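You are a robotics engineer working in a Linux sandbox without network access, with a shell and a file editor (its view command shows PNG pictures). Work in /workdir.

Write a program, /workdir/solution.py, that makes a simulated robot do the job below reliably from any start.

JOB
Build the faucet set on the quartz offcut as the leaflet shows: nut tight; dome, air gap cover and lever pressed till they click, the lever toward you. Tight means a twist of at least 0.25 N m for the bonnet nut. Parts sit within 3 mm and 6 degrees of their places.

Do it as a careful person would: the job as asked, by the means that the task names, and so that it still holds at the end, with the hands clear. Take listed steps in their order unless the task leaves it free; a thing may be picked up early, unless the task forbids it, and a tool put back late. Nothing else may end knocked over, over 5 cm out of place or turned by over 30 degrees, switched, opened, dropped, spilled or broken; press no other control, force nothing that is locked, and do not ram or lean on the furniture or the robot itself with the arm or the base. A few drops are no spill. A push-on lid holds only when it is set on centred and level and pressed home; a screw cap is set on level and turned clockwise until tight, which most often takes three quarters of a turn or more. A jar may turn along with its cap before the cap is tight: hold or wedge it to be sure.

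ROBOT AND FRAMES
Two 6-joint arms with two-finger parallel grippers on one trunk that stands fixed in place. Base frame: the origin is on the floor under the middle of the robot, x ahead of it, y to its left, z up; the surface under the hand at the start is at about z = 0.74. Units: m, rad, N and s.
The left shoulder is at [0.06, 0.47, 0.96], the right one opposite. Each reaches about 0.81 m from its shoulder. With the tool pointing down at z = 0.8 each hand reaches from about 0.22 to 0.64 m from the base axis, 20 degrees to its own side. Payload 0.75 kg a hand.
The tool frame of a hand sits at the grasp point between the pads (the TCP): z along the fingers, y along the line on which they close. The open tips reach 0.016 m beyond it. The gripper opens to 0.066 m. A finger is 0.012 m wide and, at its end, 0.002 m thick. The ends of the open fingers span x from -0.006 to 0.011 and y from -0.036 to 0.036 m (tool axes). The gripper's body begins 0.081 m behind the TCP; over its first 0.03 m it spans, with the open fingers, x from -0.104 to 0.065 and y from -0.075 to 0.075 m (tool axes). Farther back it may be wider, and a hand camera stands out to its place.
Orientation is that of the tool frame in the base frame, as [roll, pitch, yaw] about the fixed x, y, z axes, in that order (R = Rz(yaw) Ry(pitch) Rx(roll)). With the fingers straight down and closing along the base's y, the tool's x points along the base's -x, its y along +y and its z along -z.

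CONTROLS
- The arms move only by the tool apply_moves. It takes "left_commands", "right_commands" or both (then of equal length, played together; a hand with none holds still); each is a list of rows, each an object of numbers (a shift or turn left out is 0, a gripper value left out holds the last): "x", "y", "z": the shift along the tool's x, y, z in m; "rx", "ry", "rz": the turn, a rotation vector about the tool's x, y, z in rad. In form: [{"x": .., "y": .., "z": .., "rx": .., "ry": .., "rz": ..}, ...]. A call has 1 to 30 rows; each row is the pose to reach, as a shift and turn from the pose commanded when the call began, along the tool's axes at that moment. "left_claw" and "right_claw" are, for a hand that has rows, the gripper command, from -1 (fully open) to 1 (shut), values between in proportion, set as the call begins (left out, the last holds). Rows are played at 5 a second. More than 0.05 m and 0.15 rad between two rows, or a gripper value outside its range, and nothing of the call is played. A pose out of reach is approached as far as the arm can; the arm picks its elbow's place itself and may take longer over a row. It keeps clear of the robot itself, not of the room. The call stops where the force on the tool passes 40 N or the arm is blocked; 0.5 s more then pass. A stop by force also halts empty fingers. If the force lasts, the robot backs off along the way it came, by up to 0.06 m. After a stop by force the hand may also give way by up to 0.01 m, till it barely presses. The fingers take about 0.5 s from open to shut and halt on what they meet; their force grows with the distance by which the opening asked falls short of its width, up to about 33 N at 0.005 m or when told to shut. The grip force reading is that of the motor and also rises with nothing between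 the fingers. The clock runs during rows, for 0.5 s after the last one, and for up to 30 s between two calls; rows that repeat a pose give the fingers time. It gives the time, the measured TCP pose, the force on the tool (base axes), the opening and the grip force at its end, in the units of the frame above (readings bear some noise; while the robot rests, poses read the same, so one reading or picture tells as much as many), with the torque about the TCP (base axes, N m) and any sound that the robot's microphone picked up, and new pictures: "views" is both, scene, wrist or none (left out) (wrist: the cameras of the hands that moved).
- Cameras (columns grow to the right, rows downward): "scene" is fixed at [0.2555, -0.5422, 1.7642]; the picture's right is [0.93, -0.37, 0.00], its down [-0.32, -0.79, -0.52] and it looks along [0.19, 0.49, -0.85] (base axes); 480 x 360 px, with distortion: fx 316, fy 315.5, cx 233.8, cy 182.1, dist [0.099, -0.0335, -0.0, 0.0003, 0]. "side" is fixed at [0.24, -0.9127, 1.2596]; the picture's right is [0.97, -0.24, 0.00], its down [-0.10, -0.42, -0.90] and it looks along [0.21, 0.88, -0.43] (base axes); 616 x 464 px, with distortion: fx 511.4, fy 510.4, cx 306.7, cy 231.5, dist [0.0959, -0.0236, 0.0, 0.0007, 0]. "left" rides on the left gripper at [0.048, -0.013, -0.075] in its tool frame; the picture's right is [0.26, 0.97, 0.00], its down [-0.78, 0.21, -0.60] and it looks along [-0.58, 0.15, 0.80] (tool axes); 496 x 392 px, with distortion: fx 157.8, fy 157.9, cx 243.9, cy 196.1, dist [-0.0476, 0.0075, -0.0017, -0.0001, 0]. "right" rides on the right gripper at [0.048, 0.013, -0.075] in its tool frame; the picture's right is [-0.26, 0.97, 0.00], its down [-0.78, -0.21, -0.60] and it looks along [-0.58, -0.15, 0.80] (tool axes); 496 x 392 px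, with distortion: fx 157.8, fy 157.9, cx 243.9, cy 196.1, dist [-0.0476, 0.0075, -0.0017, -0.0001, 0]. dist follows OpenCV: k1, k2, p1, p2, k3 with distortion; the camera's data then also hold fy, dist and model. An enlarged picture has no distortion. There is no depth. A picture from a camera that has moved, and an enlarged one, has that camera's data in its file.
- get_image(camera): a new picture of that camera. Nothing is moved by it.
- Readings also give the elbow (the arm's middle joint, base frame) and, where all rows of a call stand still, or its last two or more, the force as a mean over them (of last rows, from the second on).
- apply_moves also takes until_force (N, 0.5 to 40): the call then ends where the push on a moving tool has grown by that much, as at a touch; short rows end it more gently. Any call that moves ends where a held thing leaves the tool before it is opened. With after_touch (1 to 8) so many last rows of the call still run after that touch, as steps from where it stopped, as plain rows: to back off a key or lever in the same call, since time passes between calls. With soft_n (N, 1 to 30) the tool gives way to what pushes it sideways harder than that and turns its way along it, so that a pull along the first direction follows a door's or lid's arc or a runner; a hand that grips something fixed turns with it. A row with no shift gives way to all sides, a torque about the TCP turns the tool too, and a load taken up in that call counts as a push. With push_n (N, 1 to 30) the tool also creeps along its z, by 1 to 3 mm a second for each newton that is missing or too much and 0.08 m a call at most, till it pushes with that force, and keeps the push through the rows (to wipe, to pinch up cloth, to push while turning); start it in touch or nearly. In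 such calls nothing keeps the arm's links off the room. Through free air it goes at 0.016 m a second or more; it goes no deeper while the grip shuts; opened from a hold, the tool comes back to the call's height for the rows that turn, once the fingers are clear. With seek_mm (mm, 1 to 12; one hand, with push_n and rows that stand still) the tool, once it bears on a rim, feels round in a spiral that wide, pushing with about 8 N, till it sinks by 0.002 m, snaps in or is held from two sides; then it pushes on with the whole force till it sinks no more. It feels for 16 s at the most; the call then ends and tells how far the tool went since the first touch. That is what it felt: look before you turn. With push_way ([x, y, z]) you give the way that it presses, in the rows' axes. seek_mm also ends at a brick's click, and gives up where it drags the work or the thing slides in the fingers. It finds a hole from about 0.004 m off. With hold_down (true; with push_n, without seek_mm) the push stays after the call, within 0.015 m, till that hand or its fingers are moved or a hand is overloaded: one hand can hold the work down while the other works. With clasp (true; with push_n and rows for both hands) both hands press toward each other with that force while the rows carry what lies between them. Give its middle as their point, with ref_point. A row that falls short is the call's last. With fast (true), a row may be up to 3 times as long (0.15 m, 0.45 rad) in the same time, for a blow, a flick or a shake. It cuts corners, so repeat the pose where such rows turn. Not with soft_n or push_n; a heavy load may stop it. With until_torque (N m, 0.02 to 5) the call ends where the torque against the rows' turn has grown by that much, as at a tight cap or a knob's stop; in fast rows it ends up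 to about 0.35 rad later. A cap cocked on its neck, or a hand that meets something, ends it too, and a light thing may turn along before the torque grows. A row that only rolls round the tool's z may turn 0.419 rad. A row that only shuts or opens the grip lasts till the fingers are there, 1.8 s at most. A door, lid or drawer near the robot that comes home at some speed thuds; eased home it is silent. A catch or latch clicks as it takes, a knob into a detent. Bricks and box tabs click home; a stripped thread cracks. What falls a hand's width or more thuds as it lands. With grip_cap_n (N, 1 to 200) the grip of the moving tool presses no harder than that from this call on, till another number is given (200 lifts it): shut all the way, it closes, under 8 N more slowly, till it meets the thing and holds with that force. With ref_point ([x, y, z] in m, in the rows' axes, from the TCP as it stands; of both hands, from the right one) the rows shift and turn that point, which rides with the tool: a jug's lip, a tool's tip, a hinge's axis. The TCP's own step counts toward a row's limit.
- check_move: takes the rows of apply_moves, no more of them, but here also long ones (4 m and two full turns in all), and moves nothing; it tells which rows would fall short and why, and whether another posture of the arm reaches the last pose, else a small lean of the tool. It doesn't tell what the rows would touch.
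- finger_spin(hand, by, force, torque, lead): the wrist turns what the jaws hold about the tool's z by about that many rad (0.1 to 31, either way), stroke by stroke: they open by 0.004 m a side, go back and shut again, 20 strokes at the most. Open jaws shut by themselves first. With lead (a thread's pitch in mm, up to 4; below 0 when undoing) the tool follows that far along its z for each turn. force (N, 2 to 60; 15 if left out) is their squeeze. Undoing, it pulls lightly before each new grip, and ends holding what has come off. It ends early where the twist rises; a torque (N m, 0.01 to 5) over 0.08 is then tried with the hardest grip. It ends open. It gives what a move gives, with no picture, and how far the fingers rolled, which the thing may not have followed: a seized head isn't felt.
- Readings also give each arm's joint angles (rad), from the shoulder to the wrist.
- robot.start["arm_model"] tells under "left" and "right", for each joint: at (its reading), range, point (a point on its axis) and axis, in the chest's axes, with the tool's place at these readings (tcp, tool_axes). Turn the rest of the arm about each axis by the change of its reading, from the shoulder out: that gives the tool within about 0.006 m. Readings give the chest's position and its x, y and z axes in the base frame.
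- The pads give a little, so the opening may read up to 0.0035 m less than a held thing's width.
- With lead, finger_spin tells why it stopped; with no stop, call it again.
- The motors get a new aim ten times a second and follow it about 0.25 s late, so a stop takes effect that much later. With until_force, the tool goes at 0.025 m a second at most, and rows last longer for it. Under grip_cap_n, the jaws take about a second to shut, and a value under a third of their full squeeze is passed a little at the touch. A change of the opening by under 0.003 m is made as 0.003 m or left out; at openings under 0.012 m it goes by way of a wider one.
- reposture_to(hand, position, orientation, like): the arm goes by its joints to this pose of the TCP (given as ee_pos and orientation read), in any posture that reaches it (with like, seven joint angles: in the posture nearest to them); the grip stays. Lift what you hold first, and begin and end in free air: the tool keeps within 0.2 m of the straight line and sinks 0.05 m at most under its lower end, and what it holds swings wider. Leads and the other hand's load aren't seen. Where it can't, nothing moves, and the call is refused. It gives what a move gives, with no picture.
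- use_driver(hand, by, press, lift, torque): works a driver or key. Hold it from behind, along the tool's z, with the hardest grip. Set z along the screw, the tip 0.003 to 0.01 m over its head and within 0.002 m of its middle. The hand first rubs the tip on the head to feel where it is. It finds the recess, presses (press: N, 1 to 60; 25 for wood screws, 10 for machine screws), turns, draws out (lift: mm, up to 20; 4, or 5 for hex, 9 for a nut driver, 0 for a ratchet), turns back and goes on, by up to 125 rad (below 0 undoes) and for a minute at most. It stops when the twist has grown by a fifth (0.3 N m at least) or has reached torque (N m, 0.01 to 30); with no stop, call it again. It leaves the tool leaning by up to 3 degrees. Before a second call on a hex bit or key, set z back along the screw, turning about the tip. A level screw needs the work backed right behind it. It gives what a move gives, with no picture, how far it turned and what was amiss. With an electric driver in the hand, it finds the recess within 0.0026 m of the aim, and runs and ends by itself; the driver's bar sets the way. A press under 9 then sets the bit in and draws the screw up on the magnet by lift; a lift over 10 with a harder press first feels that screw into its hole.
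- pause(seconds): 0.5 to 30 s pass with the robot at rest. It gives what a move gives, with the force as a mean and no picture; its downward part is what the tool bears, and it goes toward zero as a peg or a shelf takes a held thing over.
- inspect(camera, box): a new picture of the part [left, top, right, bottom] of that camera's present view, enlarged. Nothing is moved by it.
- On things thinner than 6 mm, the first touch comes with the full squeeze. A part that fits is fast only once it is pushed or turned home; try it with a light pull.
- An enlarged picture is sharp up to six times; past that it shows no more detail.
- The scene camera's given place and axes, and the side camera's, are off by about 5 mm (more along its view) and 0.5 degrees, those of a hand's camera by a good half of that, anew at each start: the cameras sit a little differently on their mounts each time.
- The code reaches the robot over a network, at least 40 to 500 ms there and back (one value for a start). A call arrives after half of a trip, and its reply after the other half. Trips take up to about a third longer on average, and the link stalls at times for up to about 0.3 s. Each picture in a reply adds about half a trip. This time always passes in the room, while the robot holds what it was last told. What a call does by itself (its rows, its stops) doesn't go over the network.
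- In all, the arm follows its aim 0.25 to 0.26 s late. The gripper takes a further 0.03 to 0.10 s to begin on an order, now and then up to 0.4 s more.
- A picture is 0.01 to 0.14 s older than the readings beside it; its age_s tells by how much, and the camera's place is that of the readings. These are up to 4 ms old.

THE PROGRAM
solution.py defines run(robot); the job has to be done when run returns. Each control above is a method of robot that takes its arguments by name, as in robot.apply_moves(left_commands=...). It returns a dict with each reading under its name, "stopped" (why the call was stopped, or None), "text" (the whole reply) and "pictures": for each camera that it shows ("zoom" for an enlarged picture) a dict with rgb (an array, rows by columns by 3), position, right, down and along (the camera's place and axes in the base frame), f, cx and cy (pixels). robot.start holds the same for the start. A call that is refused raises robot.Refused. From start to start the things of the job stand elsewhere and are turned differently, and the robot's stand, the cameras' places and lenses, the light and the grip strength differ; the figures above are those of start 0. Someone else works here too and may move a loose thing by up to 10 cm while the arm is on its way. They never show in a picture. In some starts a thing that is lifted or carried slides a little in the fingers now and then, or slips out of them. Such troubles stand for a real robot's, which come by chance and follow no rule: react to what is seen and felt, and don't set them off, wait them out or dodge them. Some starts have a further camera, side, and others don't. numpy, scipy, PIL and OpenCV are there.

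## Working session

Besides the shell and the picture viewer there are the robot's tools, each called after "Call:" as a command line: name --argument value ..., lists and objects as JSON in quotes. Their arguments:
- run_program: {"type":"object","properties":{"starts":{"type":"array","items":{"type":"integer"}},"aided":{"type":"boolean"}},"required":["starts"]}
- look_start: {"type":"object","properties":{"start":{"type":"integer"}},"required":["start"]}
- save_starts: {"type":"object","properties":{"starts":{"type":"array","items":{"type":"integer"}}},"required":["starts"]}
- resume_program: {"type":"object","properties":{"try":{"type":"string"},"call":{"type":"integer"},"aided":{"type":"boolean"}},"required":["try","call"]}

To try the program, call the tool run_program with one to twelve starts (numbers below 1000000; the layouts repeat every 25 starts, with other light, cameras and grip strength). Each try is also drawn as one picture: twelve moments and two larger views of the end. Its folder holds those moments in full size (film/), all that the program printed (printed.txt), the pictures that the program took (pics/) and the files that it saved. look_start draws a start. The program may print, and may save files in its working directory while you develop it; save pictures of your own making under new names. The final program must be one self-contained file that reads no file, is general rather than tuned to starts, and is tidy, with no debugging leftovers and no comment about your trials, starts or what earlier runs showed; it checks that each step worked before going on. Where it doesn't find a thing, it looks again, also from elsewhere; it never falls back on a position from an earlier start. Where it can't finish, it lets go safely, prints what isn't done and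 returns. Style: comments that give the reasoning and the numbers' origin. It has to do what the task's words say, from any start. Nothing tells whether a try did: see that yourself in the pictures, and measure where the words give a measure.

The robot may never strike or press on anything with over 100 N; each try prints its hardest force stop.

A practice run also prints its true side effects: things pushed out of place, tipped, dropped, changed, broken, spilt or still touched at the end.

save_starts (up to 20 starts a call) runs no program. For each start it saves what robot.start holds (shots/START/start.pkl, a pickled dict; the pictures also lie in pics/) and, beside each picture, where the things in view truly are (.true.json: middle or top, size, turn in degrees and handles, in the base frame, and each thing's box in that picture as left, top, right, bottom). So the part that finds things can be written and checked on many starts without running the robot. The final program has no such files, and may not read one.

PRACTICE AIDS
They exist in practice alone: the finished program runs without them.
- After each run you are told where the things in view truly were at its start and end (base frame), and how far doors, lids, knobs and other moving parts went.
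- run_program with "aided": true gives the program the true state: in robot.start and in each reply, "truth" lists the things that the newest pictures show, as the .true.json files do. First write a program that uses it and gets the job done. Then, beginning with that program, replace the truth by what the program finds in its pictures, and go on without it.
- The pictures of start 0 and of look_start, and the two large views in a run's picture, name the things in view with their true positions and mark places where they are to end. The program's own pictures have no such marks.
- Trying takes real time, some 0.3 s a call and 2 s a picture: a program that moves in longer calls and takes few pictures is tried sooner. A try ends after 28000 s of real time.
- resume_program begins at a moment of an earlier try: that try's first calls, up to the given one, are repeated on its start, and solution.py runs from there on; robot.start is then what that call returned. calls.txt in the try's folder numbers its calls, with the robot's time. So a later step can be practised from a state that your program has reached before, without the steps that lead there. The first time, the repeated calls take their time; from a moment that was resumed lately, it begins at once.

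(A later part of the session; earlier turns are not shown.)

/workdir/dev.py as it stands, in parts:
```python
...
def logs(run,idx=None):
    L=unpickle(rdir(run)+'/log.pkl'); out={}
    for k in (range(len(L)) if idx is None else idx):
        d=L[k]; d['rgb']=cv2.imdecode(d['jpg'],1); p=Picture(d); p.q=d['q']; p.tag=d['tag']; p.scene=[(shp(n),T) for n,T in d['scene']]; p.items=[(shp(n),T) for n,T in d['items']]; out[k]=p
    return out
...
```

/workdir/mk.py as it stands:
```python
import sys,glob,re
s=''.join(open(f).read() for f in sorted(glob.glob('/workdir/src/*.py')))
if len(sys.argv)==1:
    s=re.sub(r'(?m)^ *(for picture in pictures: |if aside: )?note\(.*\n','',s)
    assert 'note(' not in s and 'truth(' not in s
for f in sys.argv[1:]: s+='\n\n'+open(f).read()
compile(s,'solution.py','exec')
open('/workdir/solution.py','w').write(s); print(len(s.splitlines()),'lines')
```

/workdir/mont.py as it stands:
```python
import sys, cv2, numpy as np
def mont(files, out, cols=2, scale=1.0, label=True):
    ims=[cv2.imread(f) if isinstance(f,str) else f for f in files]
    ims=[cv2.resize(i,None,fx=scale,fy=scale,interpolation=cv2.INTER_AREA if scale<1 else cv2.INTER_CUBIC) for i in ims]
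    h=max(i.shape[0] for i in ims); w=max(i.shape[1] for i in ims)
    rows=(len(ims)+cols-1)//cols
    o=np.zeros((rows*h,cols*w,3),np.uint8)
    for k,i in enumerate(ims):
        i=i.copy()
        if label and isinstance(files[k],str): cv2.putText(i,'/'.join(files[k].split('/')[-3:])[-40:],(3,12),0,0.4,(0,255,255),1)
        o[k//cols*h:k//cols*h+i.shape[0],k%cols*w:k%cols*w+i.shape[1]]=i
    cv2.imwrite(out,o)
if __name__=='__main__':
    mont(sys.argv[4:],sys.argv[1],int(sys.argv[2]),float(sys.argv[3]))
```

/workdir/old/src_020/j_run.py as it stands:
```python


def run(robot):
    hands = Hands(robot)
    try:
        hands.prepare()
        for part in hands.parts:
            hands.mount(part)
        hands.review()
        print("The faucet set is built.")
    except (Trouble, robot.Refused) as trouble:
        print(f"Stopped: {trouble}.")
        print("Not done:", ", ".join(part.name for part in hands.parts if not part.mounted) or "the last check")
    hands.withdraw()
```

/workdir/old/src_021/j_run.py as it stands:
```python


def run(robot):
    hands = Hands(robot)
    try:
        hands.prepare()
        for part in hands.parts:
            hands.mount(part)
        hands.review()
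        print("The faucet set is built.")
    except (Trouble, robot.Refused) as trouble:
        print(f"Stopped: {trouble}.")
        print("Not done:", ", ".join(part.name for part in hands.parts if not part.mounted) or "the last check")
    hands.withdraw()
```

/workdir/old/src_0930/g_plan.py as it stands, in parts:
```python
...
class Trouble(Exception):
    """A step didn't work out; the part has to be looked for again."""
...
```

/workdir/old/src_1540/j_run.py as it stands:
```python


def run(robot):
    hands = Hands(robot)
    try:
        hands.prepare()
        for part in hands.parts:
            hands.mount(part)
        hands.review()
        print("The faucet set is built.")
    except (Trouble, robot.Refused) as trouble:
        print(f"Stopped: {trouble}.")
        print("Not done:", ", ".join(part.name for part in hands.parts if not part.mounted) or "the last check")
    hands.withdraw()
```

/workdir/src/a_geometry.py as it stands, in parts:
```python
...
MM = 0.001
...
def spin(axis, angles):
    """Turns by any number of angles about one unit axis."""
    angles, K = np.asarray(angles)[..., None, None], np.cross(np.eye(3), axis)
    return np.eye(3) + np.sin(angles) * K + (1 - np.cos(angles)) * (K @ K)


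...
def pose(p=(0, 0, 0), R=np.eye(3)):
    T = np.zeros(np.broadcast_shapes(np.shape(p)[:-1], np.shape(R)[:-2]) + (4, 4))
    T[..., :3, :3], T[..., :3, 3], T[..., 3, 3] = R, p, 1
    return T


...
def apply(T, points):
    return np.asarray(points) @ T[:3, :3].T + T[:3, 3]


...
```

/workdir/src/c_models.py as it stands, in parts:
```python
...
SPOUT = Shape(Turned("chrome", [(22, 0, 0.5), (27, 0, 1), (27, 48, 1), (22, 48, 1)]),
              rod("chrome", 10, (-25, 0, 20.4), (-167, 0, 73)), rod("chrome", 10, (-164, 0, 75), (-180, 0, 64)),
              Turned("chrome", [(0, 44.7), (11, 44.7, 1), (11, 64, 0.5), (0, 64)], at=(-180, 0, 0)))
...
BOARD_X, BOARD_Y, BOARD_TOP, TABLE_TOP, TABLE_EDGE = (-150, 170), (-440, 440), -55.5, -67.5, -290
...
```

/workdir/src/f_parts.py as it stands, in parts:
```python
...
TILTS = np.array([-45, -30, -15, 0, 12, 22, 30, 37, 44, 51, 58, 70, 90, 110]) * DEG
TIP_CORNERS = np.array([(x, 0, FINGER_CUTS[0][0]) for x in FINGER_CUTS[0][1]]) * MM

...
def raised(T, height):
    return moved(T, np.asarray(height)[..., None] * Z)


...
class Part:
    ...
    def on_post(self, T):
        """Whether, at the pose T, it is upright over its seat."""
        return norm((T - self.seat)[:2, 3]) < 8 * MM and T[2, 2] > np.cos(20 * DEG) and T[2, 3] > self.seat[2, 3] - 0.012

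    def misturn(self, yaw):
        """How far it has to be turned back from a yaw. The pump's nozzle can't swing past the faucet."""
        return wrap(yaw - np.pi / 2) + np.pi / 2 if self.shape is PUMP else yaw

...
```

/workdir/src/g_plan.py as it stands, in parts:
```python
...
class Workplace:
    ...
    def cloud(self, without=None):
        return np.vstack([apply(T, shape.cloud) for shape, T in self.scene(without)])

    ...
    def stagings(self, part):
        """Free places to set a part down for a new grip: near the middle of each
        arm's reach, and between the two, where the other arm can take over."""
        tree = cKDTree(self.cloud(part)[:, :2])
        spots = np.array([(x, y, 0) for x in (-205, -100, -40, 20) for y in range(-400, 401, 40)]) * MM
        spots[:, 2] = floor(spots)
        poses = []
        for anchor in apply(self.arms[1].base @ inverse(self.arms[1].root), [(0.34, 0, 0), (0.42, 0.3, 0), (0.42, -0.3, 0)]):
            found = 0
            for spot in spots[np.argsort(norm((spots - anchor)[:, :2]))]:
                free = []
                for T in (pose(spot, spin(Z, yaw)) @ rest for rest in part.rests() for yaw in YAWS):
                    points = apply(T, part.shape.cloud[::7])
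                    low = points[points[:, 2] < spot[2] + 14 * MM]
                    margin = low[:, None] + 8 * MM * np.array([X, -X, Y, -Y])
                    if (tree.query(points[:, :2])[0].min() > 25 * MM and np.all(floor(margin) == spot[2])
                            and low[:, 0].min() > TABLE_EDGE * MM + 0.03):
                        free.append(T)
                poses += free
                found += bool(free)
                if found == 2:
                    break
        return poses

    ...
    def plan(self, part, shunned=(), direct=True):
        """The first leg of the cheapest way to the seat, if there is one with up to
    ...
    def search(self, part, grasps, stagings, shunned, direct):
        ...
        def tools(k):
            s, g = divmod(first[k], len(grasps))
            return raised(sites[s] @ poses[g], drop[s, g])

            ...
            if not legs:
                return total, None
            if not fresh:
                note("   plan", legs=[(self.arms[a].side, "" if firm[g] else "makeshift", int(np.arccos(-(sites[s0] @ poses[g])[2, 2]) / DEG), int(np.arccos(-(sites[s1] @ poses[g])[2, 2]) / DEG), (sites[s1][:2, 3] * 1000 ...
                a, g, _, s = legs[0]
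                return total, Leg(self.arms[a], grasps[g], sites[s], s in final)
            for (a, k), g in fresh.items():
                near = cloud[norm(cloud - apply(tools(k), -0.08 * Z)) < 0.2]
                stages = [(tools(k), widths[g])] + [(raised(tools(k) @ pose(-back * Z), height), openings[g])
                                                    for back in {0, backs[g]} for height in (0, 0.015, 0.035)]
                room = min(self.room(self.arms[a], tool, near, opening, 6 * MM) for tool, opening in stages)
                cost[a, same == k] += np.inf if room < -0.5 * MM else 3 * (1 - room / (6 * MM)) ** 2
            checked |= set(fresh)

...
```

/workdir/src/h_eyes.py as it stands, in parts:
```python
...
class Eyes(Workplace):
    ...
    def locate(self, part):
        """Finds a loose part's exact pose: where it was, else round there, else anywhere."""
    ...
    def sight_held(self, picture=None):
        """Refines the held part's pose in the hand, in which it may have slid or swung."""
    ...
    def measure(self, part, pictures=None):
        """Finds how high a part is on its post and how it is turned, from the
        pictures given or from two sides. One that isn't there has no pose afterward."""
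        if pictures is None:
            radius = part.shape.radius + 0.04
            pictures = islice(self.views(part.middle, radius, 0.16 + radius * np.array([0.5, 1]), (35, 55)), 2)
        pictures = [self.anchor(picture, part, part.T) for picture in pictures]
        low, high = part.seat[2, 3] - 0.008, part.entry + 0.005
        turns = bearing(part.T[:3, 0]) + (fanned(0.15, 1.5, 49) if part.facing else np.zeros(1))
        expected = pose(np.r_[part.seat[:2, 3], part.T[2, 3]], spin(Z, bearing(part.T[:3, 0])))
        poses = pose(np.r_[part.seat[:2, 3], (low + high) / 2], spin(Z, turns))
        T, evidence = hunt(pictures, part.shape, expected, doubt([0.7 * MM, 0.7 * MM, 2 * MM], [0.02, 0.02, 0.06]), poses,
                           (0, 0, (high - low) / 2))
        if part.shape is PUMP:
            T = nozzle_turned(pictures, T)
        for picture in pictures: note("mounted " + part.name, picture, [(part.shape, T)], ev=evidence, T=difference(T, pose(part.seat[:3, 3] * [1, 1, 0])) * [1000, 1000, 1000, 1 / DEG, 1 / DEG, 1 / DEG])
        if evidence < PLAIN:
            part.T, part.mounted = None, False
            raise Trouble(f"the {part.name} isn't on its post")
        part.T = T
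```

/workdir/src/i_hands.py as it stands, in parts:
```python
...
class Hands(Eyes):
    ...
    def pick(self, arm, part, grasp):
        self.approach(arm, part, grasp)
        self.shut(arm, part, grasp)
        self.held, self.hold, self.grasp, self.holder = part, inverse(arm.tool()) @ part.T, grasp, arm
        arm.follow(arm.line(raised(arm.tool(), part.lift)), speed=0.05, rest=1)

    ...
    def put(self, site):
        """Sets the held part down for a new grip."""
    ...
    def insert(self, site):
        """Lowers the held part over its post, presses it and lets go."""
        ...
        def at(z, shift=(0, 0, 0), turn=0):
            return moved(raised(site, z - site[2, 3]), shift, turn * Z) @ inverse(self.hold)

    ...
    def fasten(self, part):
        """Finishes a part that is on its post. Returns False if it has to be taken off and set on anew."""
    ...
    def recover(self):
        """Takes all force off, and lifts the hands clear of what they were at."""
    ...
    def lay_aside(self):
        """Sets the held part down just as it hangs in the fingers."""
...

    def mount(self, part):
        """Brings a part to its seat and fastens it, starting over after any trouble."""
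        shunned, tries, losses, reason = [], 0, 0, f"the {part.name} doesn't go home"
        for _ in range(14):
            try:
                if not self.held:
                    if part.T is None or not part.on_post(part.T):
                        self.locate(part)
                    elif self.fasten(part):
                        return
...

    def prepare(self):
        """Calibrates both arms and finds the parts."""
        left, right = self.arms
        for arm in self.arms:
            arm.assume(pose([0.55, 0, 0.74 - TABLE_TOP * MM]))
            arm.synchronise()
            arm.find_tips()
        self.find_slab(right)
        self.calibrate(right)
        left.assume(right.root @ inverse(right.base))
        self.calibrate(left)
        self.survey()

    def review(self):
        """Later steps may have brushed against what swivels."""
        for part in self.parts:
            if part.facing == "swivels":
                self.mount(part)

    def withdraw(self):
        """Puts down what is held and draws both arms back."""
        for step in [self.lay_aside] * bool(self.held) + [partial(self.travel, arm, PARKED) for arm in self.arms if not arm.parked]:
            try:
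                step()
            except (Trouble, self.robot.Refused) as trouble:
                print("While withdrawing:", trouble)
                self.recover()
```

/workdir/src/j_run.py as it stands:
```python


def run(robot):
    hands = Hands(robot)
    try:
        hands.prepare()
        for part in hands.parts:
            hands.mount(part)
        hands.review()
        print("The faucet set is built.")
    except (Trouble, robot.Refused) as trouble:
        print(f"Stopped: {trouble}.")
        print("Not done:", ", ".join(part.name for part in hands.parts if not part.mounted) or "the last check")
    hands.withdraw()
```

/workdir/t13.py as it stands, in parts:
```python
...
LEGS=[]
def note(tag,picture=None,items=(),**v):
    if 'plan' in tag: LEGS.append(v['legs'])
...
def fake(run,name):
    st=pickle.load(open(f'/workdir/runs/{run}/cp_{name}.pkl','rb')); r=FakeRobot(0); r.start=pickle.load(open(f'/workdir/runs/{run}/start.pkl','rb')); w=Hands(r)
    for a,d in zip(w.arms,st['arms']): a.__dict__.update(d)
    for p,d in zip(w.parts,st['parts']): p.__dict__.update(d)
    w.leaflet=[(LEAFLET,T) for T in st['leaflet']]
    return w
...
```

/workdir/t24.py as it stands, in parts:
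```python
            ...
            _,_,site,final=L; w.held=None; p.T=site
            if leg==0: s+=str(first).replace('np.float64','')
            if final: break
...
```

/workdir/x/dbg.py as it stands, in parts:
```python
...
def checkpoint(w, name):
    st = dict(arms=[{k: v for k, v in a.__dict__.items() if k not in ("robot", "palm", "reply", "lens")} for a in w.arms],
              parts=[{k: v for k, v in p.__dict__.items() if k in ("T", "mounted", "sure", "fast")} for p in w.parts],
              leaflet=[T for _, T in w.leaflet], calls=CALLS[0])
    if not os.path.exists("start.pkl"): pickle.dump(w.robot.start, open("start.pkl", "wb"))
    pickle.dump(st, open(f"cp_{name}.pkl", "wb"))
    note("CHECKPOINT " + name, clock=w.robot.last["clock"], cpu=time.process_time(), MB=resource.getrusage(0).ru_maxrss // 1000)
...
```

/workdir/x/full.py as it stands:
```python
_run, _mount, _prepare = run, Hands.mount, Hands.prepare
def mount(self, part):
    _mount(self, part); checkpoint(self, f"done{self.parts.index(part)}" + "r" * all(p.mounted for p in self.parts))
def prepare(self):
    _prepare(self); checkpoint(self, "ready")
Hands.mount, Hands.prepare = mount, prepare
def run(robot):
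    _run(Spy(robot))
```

```bash
cd /workdir && export OMP_NUM_THREADS=1 OPENBLAS_NUM_THREADS=1; ( (timeout 270 python t29.py 7 0 24; timeout 270 python t29.py 9 0 24) > x/mcA.txt 2>&1 &) ; (timeout 200 python t29.py 8 0 24; timeout 100 python t29.py 5 0 16; timeout 250 python t29.py 4 1 40) > x/mcB.txt 2>&1; sleep 20; for n in lever pump cover nut cartridge; do echo $n $(grep -h $n x/mcA.txt x/mcB.txt | grep -c OK) ok; done; grep -hv "^OK" x/mcA.txt x/mcB.txt; grep -h -E "lever|pump" x/mcA.txt | grep OK | cut -c1-170 | awk 'NR%3==0'
```

```text
lever 4 ok
pump 24 ok
cover 23 ok
nut 16 ok
cartridge 35 ok
NONE 220 lever [  67. -182.  -41.] x-dir -165 z-dir -75 2s 
NONE 205 lever [  -3. -242.  -41.] x-dir 83 z-dir 173 1s 
NONE 184 lever [  65. -230.  -41.] x-dir 129 z-dir -141 1s 
NONE 220 lever [  76. -131.  -41.] x-dir 61 z-dir -29 2s 
NONE 178 lever [  88. -204.  -41.] x-dir -97 z-dir -7 1s 
NONE 224 lever [  83. -179.  -41.] x-dir 29 z-dir -61 1s 
NONE 191 lever [ 116. -141.  -41.] x-dir -76 z-dir 14 1s 
NONE 217 lever [  84. -138.  -41.] x-dir -76 z-dir 14 2s 
NONE 220 lever [  66. -193.  -41.] x-dir 55 z-dir 145 1s 
NONE 205 lever [  32. -202.  -41.] x-dir 131 z-dir -139 1s 
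NONE 187 lever [  66. -238.  -41.] x-dir 165 z-dir 75 1s 
NONE 218 lever [  77. -216.  -41.] x-dir -129 z-dir -39 1s 
NONE 220 lever [  89. -135.  -41.] x-dir 37 z-dir 127 1s 
NONE 183 lever [  76. -233.  -41.] x-dir -116 z-dir -26 1s 
NONE 188 lever [  62. -220.  -41.] x-dir 96 z-dir -174 1s 
NONE 194 lever [  27. -242.  -41.] x-dir 133 z-dir 43 1s 
NONE 178 lever [  71. -144.  -41.] x-dir -7 z-dir -97 2s 
NONE 186 lever [ 116. -115.  -41.] x-dir 131 z-dir -139 1s 
NONE 188 lever [  62. -230.  -41.] x-dir 117 z-dir 27 1s 
NONE 222 lever [  14. -160.  -41.] x-dir 179 z-dir 89 3s 
NONE 188 air gap cover [ 255. -297.  -45.] x-dir 21 z-dir 111 3s 
NONE 220 cartridge [-106.  -20.  -37.] x-dir -107 z-dir -17 6s 
OK   224 lever [  35. -182.  -41.] x-dir 15 z-dir -75 1s [('r', 'm', 44, 46, 3.8, 2.6), ('r', '', 29, 29, 1.0, 1.0)]
OK   222 soap pump [ 204. -376.  -49.] x-dir 129 z-dir 39 2s [('r', '', 18, 18, 1.0, 0.1), ('r', '', 27, 70, 0.1, 3.1)]
OK   178 soap pump [ 119. -390.  -37.] x-dir 173 z-dir -97 0s [('r', '', 27, 70, 0.1, 1.3)]
OK   187 soap pump [ 130. -227.  -37.] x-dir -72 z-dir -162 2s [('r', 'm', 36, 36, 3.1, 1.0), ('r', '', 27, 70, 0.1, 3.0)]
OK   218 soap pump [   5. -378.  -37.] x-dir 160 z-dir -110 0s [('r', '', 27, 70, 0.1, 1.4)]
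OK   217 soap pump [  71. -231.  -37.] x-dir 178 z-dir 88 2s [('r', '', 12, 12, 0.1, 0.1), ('r', '', 27, 70, 0.1, 3.1)]
OK   217 soap pump [ -17. -243.  -37.] x-dir 28 z-dir -62 2s [('r', '', 27, 70, 0.1, 3.1)]
OK   184 soap pump [  -3. -235.  -37.] x-dir 63 z-dir 153 2s [('r', '', 31, 70, 1.3, 1.6)]
OK   215 soap pump [ 230. -298.  -49.] x-dir -9 z-dir -99 2s [('r', 'm', 44, 44, 2.9, 1.3), ('r', '', 27, 70, 0.1, 3.0)]
```

```bash
cd /workdir && python - <<'EOF'
def sub(f,a,b,n=1):
    s=open(f).read(); assert s.count(a)==1,(f,a,s.count(a)); open(f,'w').write(s.replace(a,b))
f='src/f_parts.py'
sub(f,'''TIP_CORNERS = np.array''','''SPOUT_FROM_ABOVE = cKDTree(SPOUT.cloud[:, :2])
TIP_CORNERS = np.array''')
sub(f,'''    def misturn(self, yaw):''','''    def overhung(self, T):
        """Whether, at the pose T, it lies under the mounted spout, or too near that for a finger."""
        return self.shape is not SPOUT and SPOUT_FROM_ABOVE.query(apply(T, self.shape.hull)[:, :2])[0].min() < 20 * MM

    def misturn(self, yaw):''')
f='src/g_plan.py'
sub(f,'''                            and low[:, 0].min() > TABLE_EDGE * MM + 0.03):''','''                            and low[:, 0].min() > TABLE_EDGE * MM + 0.03 and not part.overhung(T)):''')
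sub(f,'''                stages = [(tools(k), widths[g])] + [(raised(tools(k) @ pose(-back * Z), height), openings[g])
                                                    for back in {0, backs[g]} for height in (0, 0.015, 0.035)]
''','''                stages = [(raised(tools(k) @ pose(-back * Z), height), opening) for height in (0, 0.015, 0.035)
                          for back, opening in {(0, widths[g]), (0, openings[g]), (backs[g], openings[g])}]
''')
f='src/h_eyes.py'
sub(f,'''            part.T, part.mounted = None, False
            raise Trouble(f"the {part.name} isn't on its post")''','''            part.T = part.T if part.mounted else None
            raise Trouble(f"the {part.name} doesn't show on its post")''')
sub(f,'''        pictures given or from two sides. One that isn't there has no pose afterward."""''','''        pictures given or from two sides. A loose one that isn't there has no pose afterward."""''')
f='src/i_hands.py'
s=open(f).read()
a=s.index("    def mount("); b=s.index("    def prepare(")
s=s[:a]+'''    def mount(self, part, only_aside=False):
        """Brings a part to its seat and fastens it, or only out from under the
        spout's place. Starts over after any trouble."""
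        spout, bumped = next(other for other in self.parts if other.shape is SPOUT), False
        shunned, tries, losses, reason = [], 0, 0, f"the {part.name} doesn't go home"
        for _ in range(14):
            try:
                if not self.held:
                    # Whatever went wrong may have swung the spout or shifted the slab.
                    if bumped and spout.mounted and part is not spout:
                        bumped = False
                        self.fasten(spout)
                    if part.T is None or not part.on_post(part.T):
                        self.locate(part)
                    elif self.fasten(part):
                        return
                    if only_aside and not part.overhung(part.T):
                        return
                    leg = self.plan(part, shunned, part.sure and not only_aside)
                    if leg is None:
                        raise Trouble(f"no grip brings the {part.name} to its seat")
                    shunned.append((leg.arm, part.T @ leg.grasp.pose))
                    self.pick(leg.arm, part, leg.grasp)
                    tries = 0
                self.sight_held()
                # A grip that has failed twice, or on a cartridge whose key wasn't seen, is given up.
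                leg = self.plan(part, direct=part.sure and tries < 2 and not only_aside)
                tries += 1
                if leg is None or tries > 4:
                    self.lay_aside()
                elif leg.final:
                    self.insert(leg.site)
                else:
                    self.put(leg.site)
            except (Trouble, self.robot.Refused) as trouble:
                note("TROUBLE", what=trouble)
                reason, losses, bumped = str(trouble), losses + (part.T is None), True
                self.recover()
                if losses > 3:
                    break
        raise Trouble(reason)

'''+s[b:]
a=s.index("    def review("); b=s.index("    def withdraw(")
s=s[:a]+'''    def build(self):
        """Mounts the parts in the leaflet's order."""
        for k, part in enumerate(self.parts):
            # What lies where the spout's tube is going to hang would be hard to get at.
            for later in self.parts[k + 1:] if part.shape is SPOUT else ():
                if later.T is not None and later.overhung(later.T):
                    self.mount(later, only_aside=True)
            self.mount(part)
        # Later steps may have brushed against what swivels.
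        for part in self.parts:
            if part.facing == "swivels":
                self.mount(part)

'''+s[b:]
open(f,'w').write(s)
sub('src/j_run.py','''        for part in hands.parts:
            hands.mount(part)
        hands.review()
''','''        hands.build()
''')
sub('x/dbg.py','''def mount(self, part):
    _mount(self, part); checkpoint(self, f"done{self.parts.index(part)}" + "r" * all(p.mounted for p in self.parts))''','''def mount(self, part, only_aside=False):
    _mount(self, part, only_aside); checkpoint(self, f"done{self.parts.index(part)}" + "r" * all(p.mounted for p in self.parts) + "a" * only_aside)''')
EOF
cat > t30.py <<'EOF'
from t13 import *
for r in sorted(glob.glob('runs/02[01]*')):
    run=r[5:]
    if not glob.glob(r+'/cp_done1.pkl'): continue
    w=fake(run,'done1')
    for p in w.parts[3:]:
        if p.T is not None and p.overhung(p.T):
            LEGS.clear(); leg=w.plan(p,(),False); print(run,p.name,(p.middle*1000).round(),LEGS[-1] if leg else None,flush=True)
w=fake('021_start214','done3'); p=w.parts[4]; L=logs('021_start214',[101])[0]; print(L.d['tag'],[n for n,T in L.d['items']]); p.T=L.d['items'][0][1]; LEGS.clear(); print(p.middle*1000,w.plan(p) is not None,LEGS[-1:])
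w=fake('021_start223','done1'); p=w.parts[2]; L=logs('021_start223',[66])[0]; print(L.d['tag'],[n for n,T in L.d['items']]); p.T=L.d['items'][0][1]; LEGS.clear(); print(p.middle*1000,w.plan(p) is not None,LEGS[-1:])
EOF
timeout 500 python t30.py 2>&1 | sed 's/np.float64//g' | cut -c1-260
```

```text
020_start182 cartridge [-115.   24.  -18.] [('right', '', 12, 11, [-204.0, 79.0], -59, (0.0), (0.0)), ('right', '', 37, 37, [0.0, 0.0], 0, (0.4), (0.4))]
020_start186 cartridge [-117.  -39.  -19.] [('right', '', 0, 0, [-204.0, 119.0], -59, (0.0), (0.0)), ('right', '', 21, 21, [0.0, 0.0], 0, (0.3), (0.3))]
020_start194 cartridge [-137.  -11.  -19.] [('right', '', 0, 0, [-100.0, -282.0], -105, (0.0), (0.0)), ('right', '', 37, 37, [0.0, 0.0], 0, (0.4), (0.4))]
021_start205 cartridge [-105.  -24.  -19.] [('right', '', 12, 11, [-101.0, -361.0], -135, (0.0), (0.0)), ('right', '', 37, 37, [0.0, 0.0], 0, (0.4), (0.4))]
021_start207 cartridge [-116.   24.  -18.] [('right', '', 12, 11, [-204.0, 79.0], -59, (0.0), (0.0)), ('right', '', 37, 37, [0.0, 0.0], 0, (0.4), (0.4))]
021_start215 cartridge [-135.  -24.  -18.] [('right', '', 0, 0, [-41.0, -281.0], -150, (0.0), (0.0)), ('right', '', 29, 29, [0.0, 0.0], 0, (0.4), (0.5))]
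021_start218 cartridge [-131.  -10.  -17.] [('right', '', 0, 0, [-101.0, -281.0], -135, (0.0), (0.0)), ('right', '', 29, 29, [0.0, 0.0], 0, (0.4), (0.5))]
021_start220 cartridge [-136.  -14.  -18.] [('right', '', 0, 0, [-101.0, -281.0], -119, (0.0), (0.0)), ('right', '', 37, 37, [0.0, 0.0], 0, (0.4), (0.4))]
021_start221 cartridge [-140.    6.  -18.] [('right', '', 0, 0, [-205.0, 118.0], -90, (0.0), (0.0)), ('right', '', 11, 11, [0.0, 0.0], 0, (0.3), (0.4))]
021_start224 nut [-127.   21.  -43.] [('right', '', 0, 0, [-205.0, 120.0], -165, (0.0), (0.0)), ('right', '', 21, 21, [0.0, 0.0], -165, (0.1), (0.1))]
Traceback (most recent call last):
  File "/workdir/t30.py", line 9, in <module>
    w=fake('021_start214','done3'); p=w.parts[4]; L=logs('021_start214',[101])[0]; print(L.d['tag'],[n for n,T in L.d['items']]); p.T=L.d['items'][0][1]; LEGS.clear(); print(p.middle*1000,w.plan(p) is not None,LEGS[-1:])
                                                    ~~~~~~~~~~~~~~~~~~~~~~~~~~^^^
KeyError: 0Traceback (most recent call last):
  File "<stdin>", line 90, in <module>
  File "<stdin>", line 2, in sub
AssertionError: ('x/dbg.py', 'def mount(self, part):\n    _mount(self, part); checkpoint(self, f"done{self.parts.index(part)}" + "r" * all(p.mounted for p in self.parts))', 0)
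```

```bash
cd /workdir && python - <<'EOF'
def sub(f,a,b,n=1):
    s=open(f).read(); assert s.count(a)==1,(f,a,s.count(a)); open(f,'w').write(s.replace(a,b))
sub('x/full.py','''def mount(self, part):
    _mount(self, part); checkpoint(self, f"done{self.parts.index(part)}" + "r" * all(p.mounted for p in self.parts))''','''def mount(self, part, only_aside=False):
    _mount(self, part, only_aside); checkpoint(self, f"done{self.parts.index(part)}" + "r" * all(p.mounted for p in self.parts) + "a" * only_aside)''')
EOF
cat x/full.py src/j_run.py; cat > t30.py <<'EOF'
from t13 import *
w=fake('021_start214','done3'); p=w.parts[4]; L=logs('021_start214',[101])[101]; print(L.d['tag'],[n for n,T in L.d['items']]); p.T=L.d['items'][0][1]; LEGS.clear(); print(p.middle*1000,w.plan(p) is not None,LEGS[-1:])
w=fake('021_start223','done1'); p=w.parts[2]; L=logs('021_start223',[66])[66]; print(L.d['tag'],[n for n,T in L.d['items']]); p.T=L.d['items'][0][1]; LEGS.clear(); print(p.middle*1000,w.plan(p) is not None,LEGS[-1:])
for run,y in (('020_start182',79),('021_start207',79),('021_start221',118),('020_start186',119)):
    w=fake(run,'done3'); p=w.parts[4]; p.T=pose([-0.204,y*MM,TABLE_TOP*MM],spin(Z,-1.0)); p.sure=True; LEGS.clear(); print(run,w.plan(p) is not None,LEGS[-1:])
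EOF
timeout 500 python t30.py 2>&1 | sed 's/np.float64//g' | cut -c1-300
```

```text
_run, _mount, _prepare = run, Hands.mount, Hands.prepare
def mount(self, part, only_aside=False):
    _mount(self, part, only_aside); checkpoint(self, f"done{self.parts.index(part)}" + "r" * all(p.mounted for p in self.parts) + "a" * only_aside)
def prepare(self):
    _prepare(self); checkpoint(self, "ready")
Hands.mount, Hands.prepare = mount, prepare
def run(robot):
    _run(Spy(robot))


def run(robot):
    hands = Hands(robot)
    try:
        hands.prepare()
        hands.build()
        print("The faucet set is built.")
    except (Trouble, robot.Refused) as trouble:
        print(f"Stopped: {trouble}.")
        print("Not done:", ", ".join(part.name for part in hands.parts if not part.mounted) or "the last check")
    hands.withdraw()
Traceback (most recent call last):
  File "/workdir/t30.py", line 2, in <module>
    w=fake('021_start214','done3'); p=w.parts[4]; L=logs('021_start214',[101])[101]; print(L.d['tag'],[n for n,T in L.d['items']]); p.T=L.d['items'][0][1]; LEGS.clear(); print(p.middle*1000,w.plan(p) is not None,LEGS[-1:])
                                                                                           ^^^
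AttributeError: 'Picture' object has no attribute 'd'
```

```bash
cd /workdir && grep -A5 "^def logs" dev.py | cut -c1-260; sed -i 's/print(L.d\[.tag.\],\[n for n,T in L.d\[.items.\]\]); //; s/L.d\[.items.\]/L.items/' t30.py; timeout 500 python t30.py 2>&1 | sed 's/np.float64//g' | cut -c1-300
```

```text
def logs(run,idx=None):
    L=unpickle(rdir(run)+'/log.pkl'); out={}
    for k in (range(len(L)) if idx is None else idx):
        d=L[k]; d['rgb']=cv2.imdecode(d['jpg'],1); p=Picture(d); p.q=d['q']; p.tag=d['tag']; p.scene=[(shp(n),T) for n,T in d['scene']]; p.items=[(shp(n),T) for n,T in d['items']]; out[k]=p
    return out
def slab_of(n):
[ -76.234 -121.234  -36.867] True [[('right', 'makeshift', 29, 30, [-83.0, -313.0], 24, (1.9), (1.6)), ('right', '', 20, 70, [0.0, 0.0], 0, (0.5), (0.7))]]
[ 76.098 260.708 -37.954] True [[('left', 'makeshift', 11, 12, [-224.0, 370.0], 75, (1.2), (1.1)), ('left', '', 39, 51, [0.0, 0.0], 0, (1.4), (0.7))]]
020_start182 True [[('right', '', 37, 37, [0.0, 0.0], 0, (0.4), (0.4))]]
021_start207 True [[('right', '', 37, 37, [0.0, 0.0], 0, (0.4), (0.4))]]
021_start221 True [[('right', '', 21, 21, [0.0, 0.0], 0, (0.3), (0.3))]]
020_start186 True [[('right', '', 21, 21, [0.0, 0.0], 0, (0.3), (0.3))]]
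```

```bash
cd /workdir && python mk.py x/dbg.py x/full.py && rm -rf old/src_025 && cp -r src old/src_025 && free -m && df -h . | tail -1
```

```text
2305 lines
               total        used        free      shared  buff/cache   available
Mem:            3984         364        3440          13         425        3620
Swap:              0           0           0
/dev/vda        252G  6.9G   75G   9% /
```

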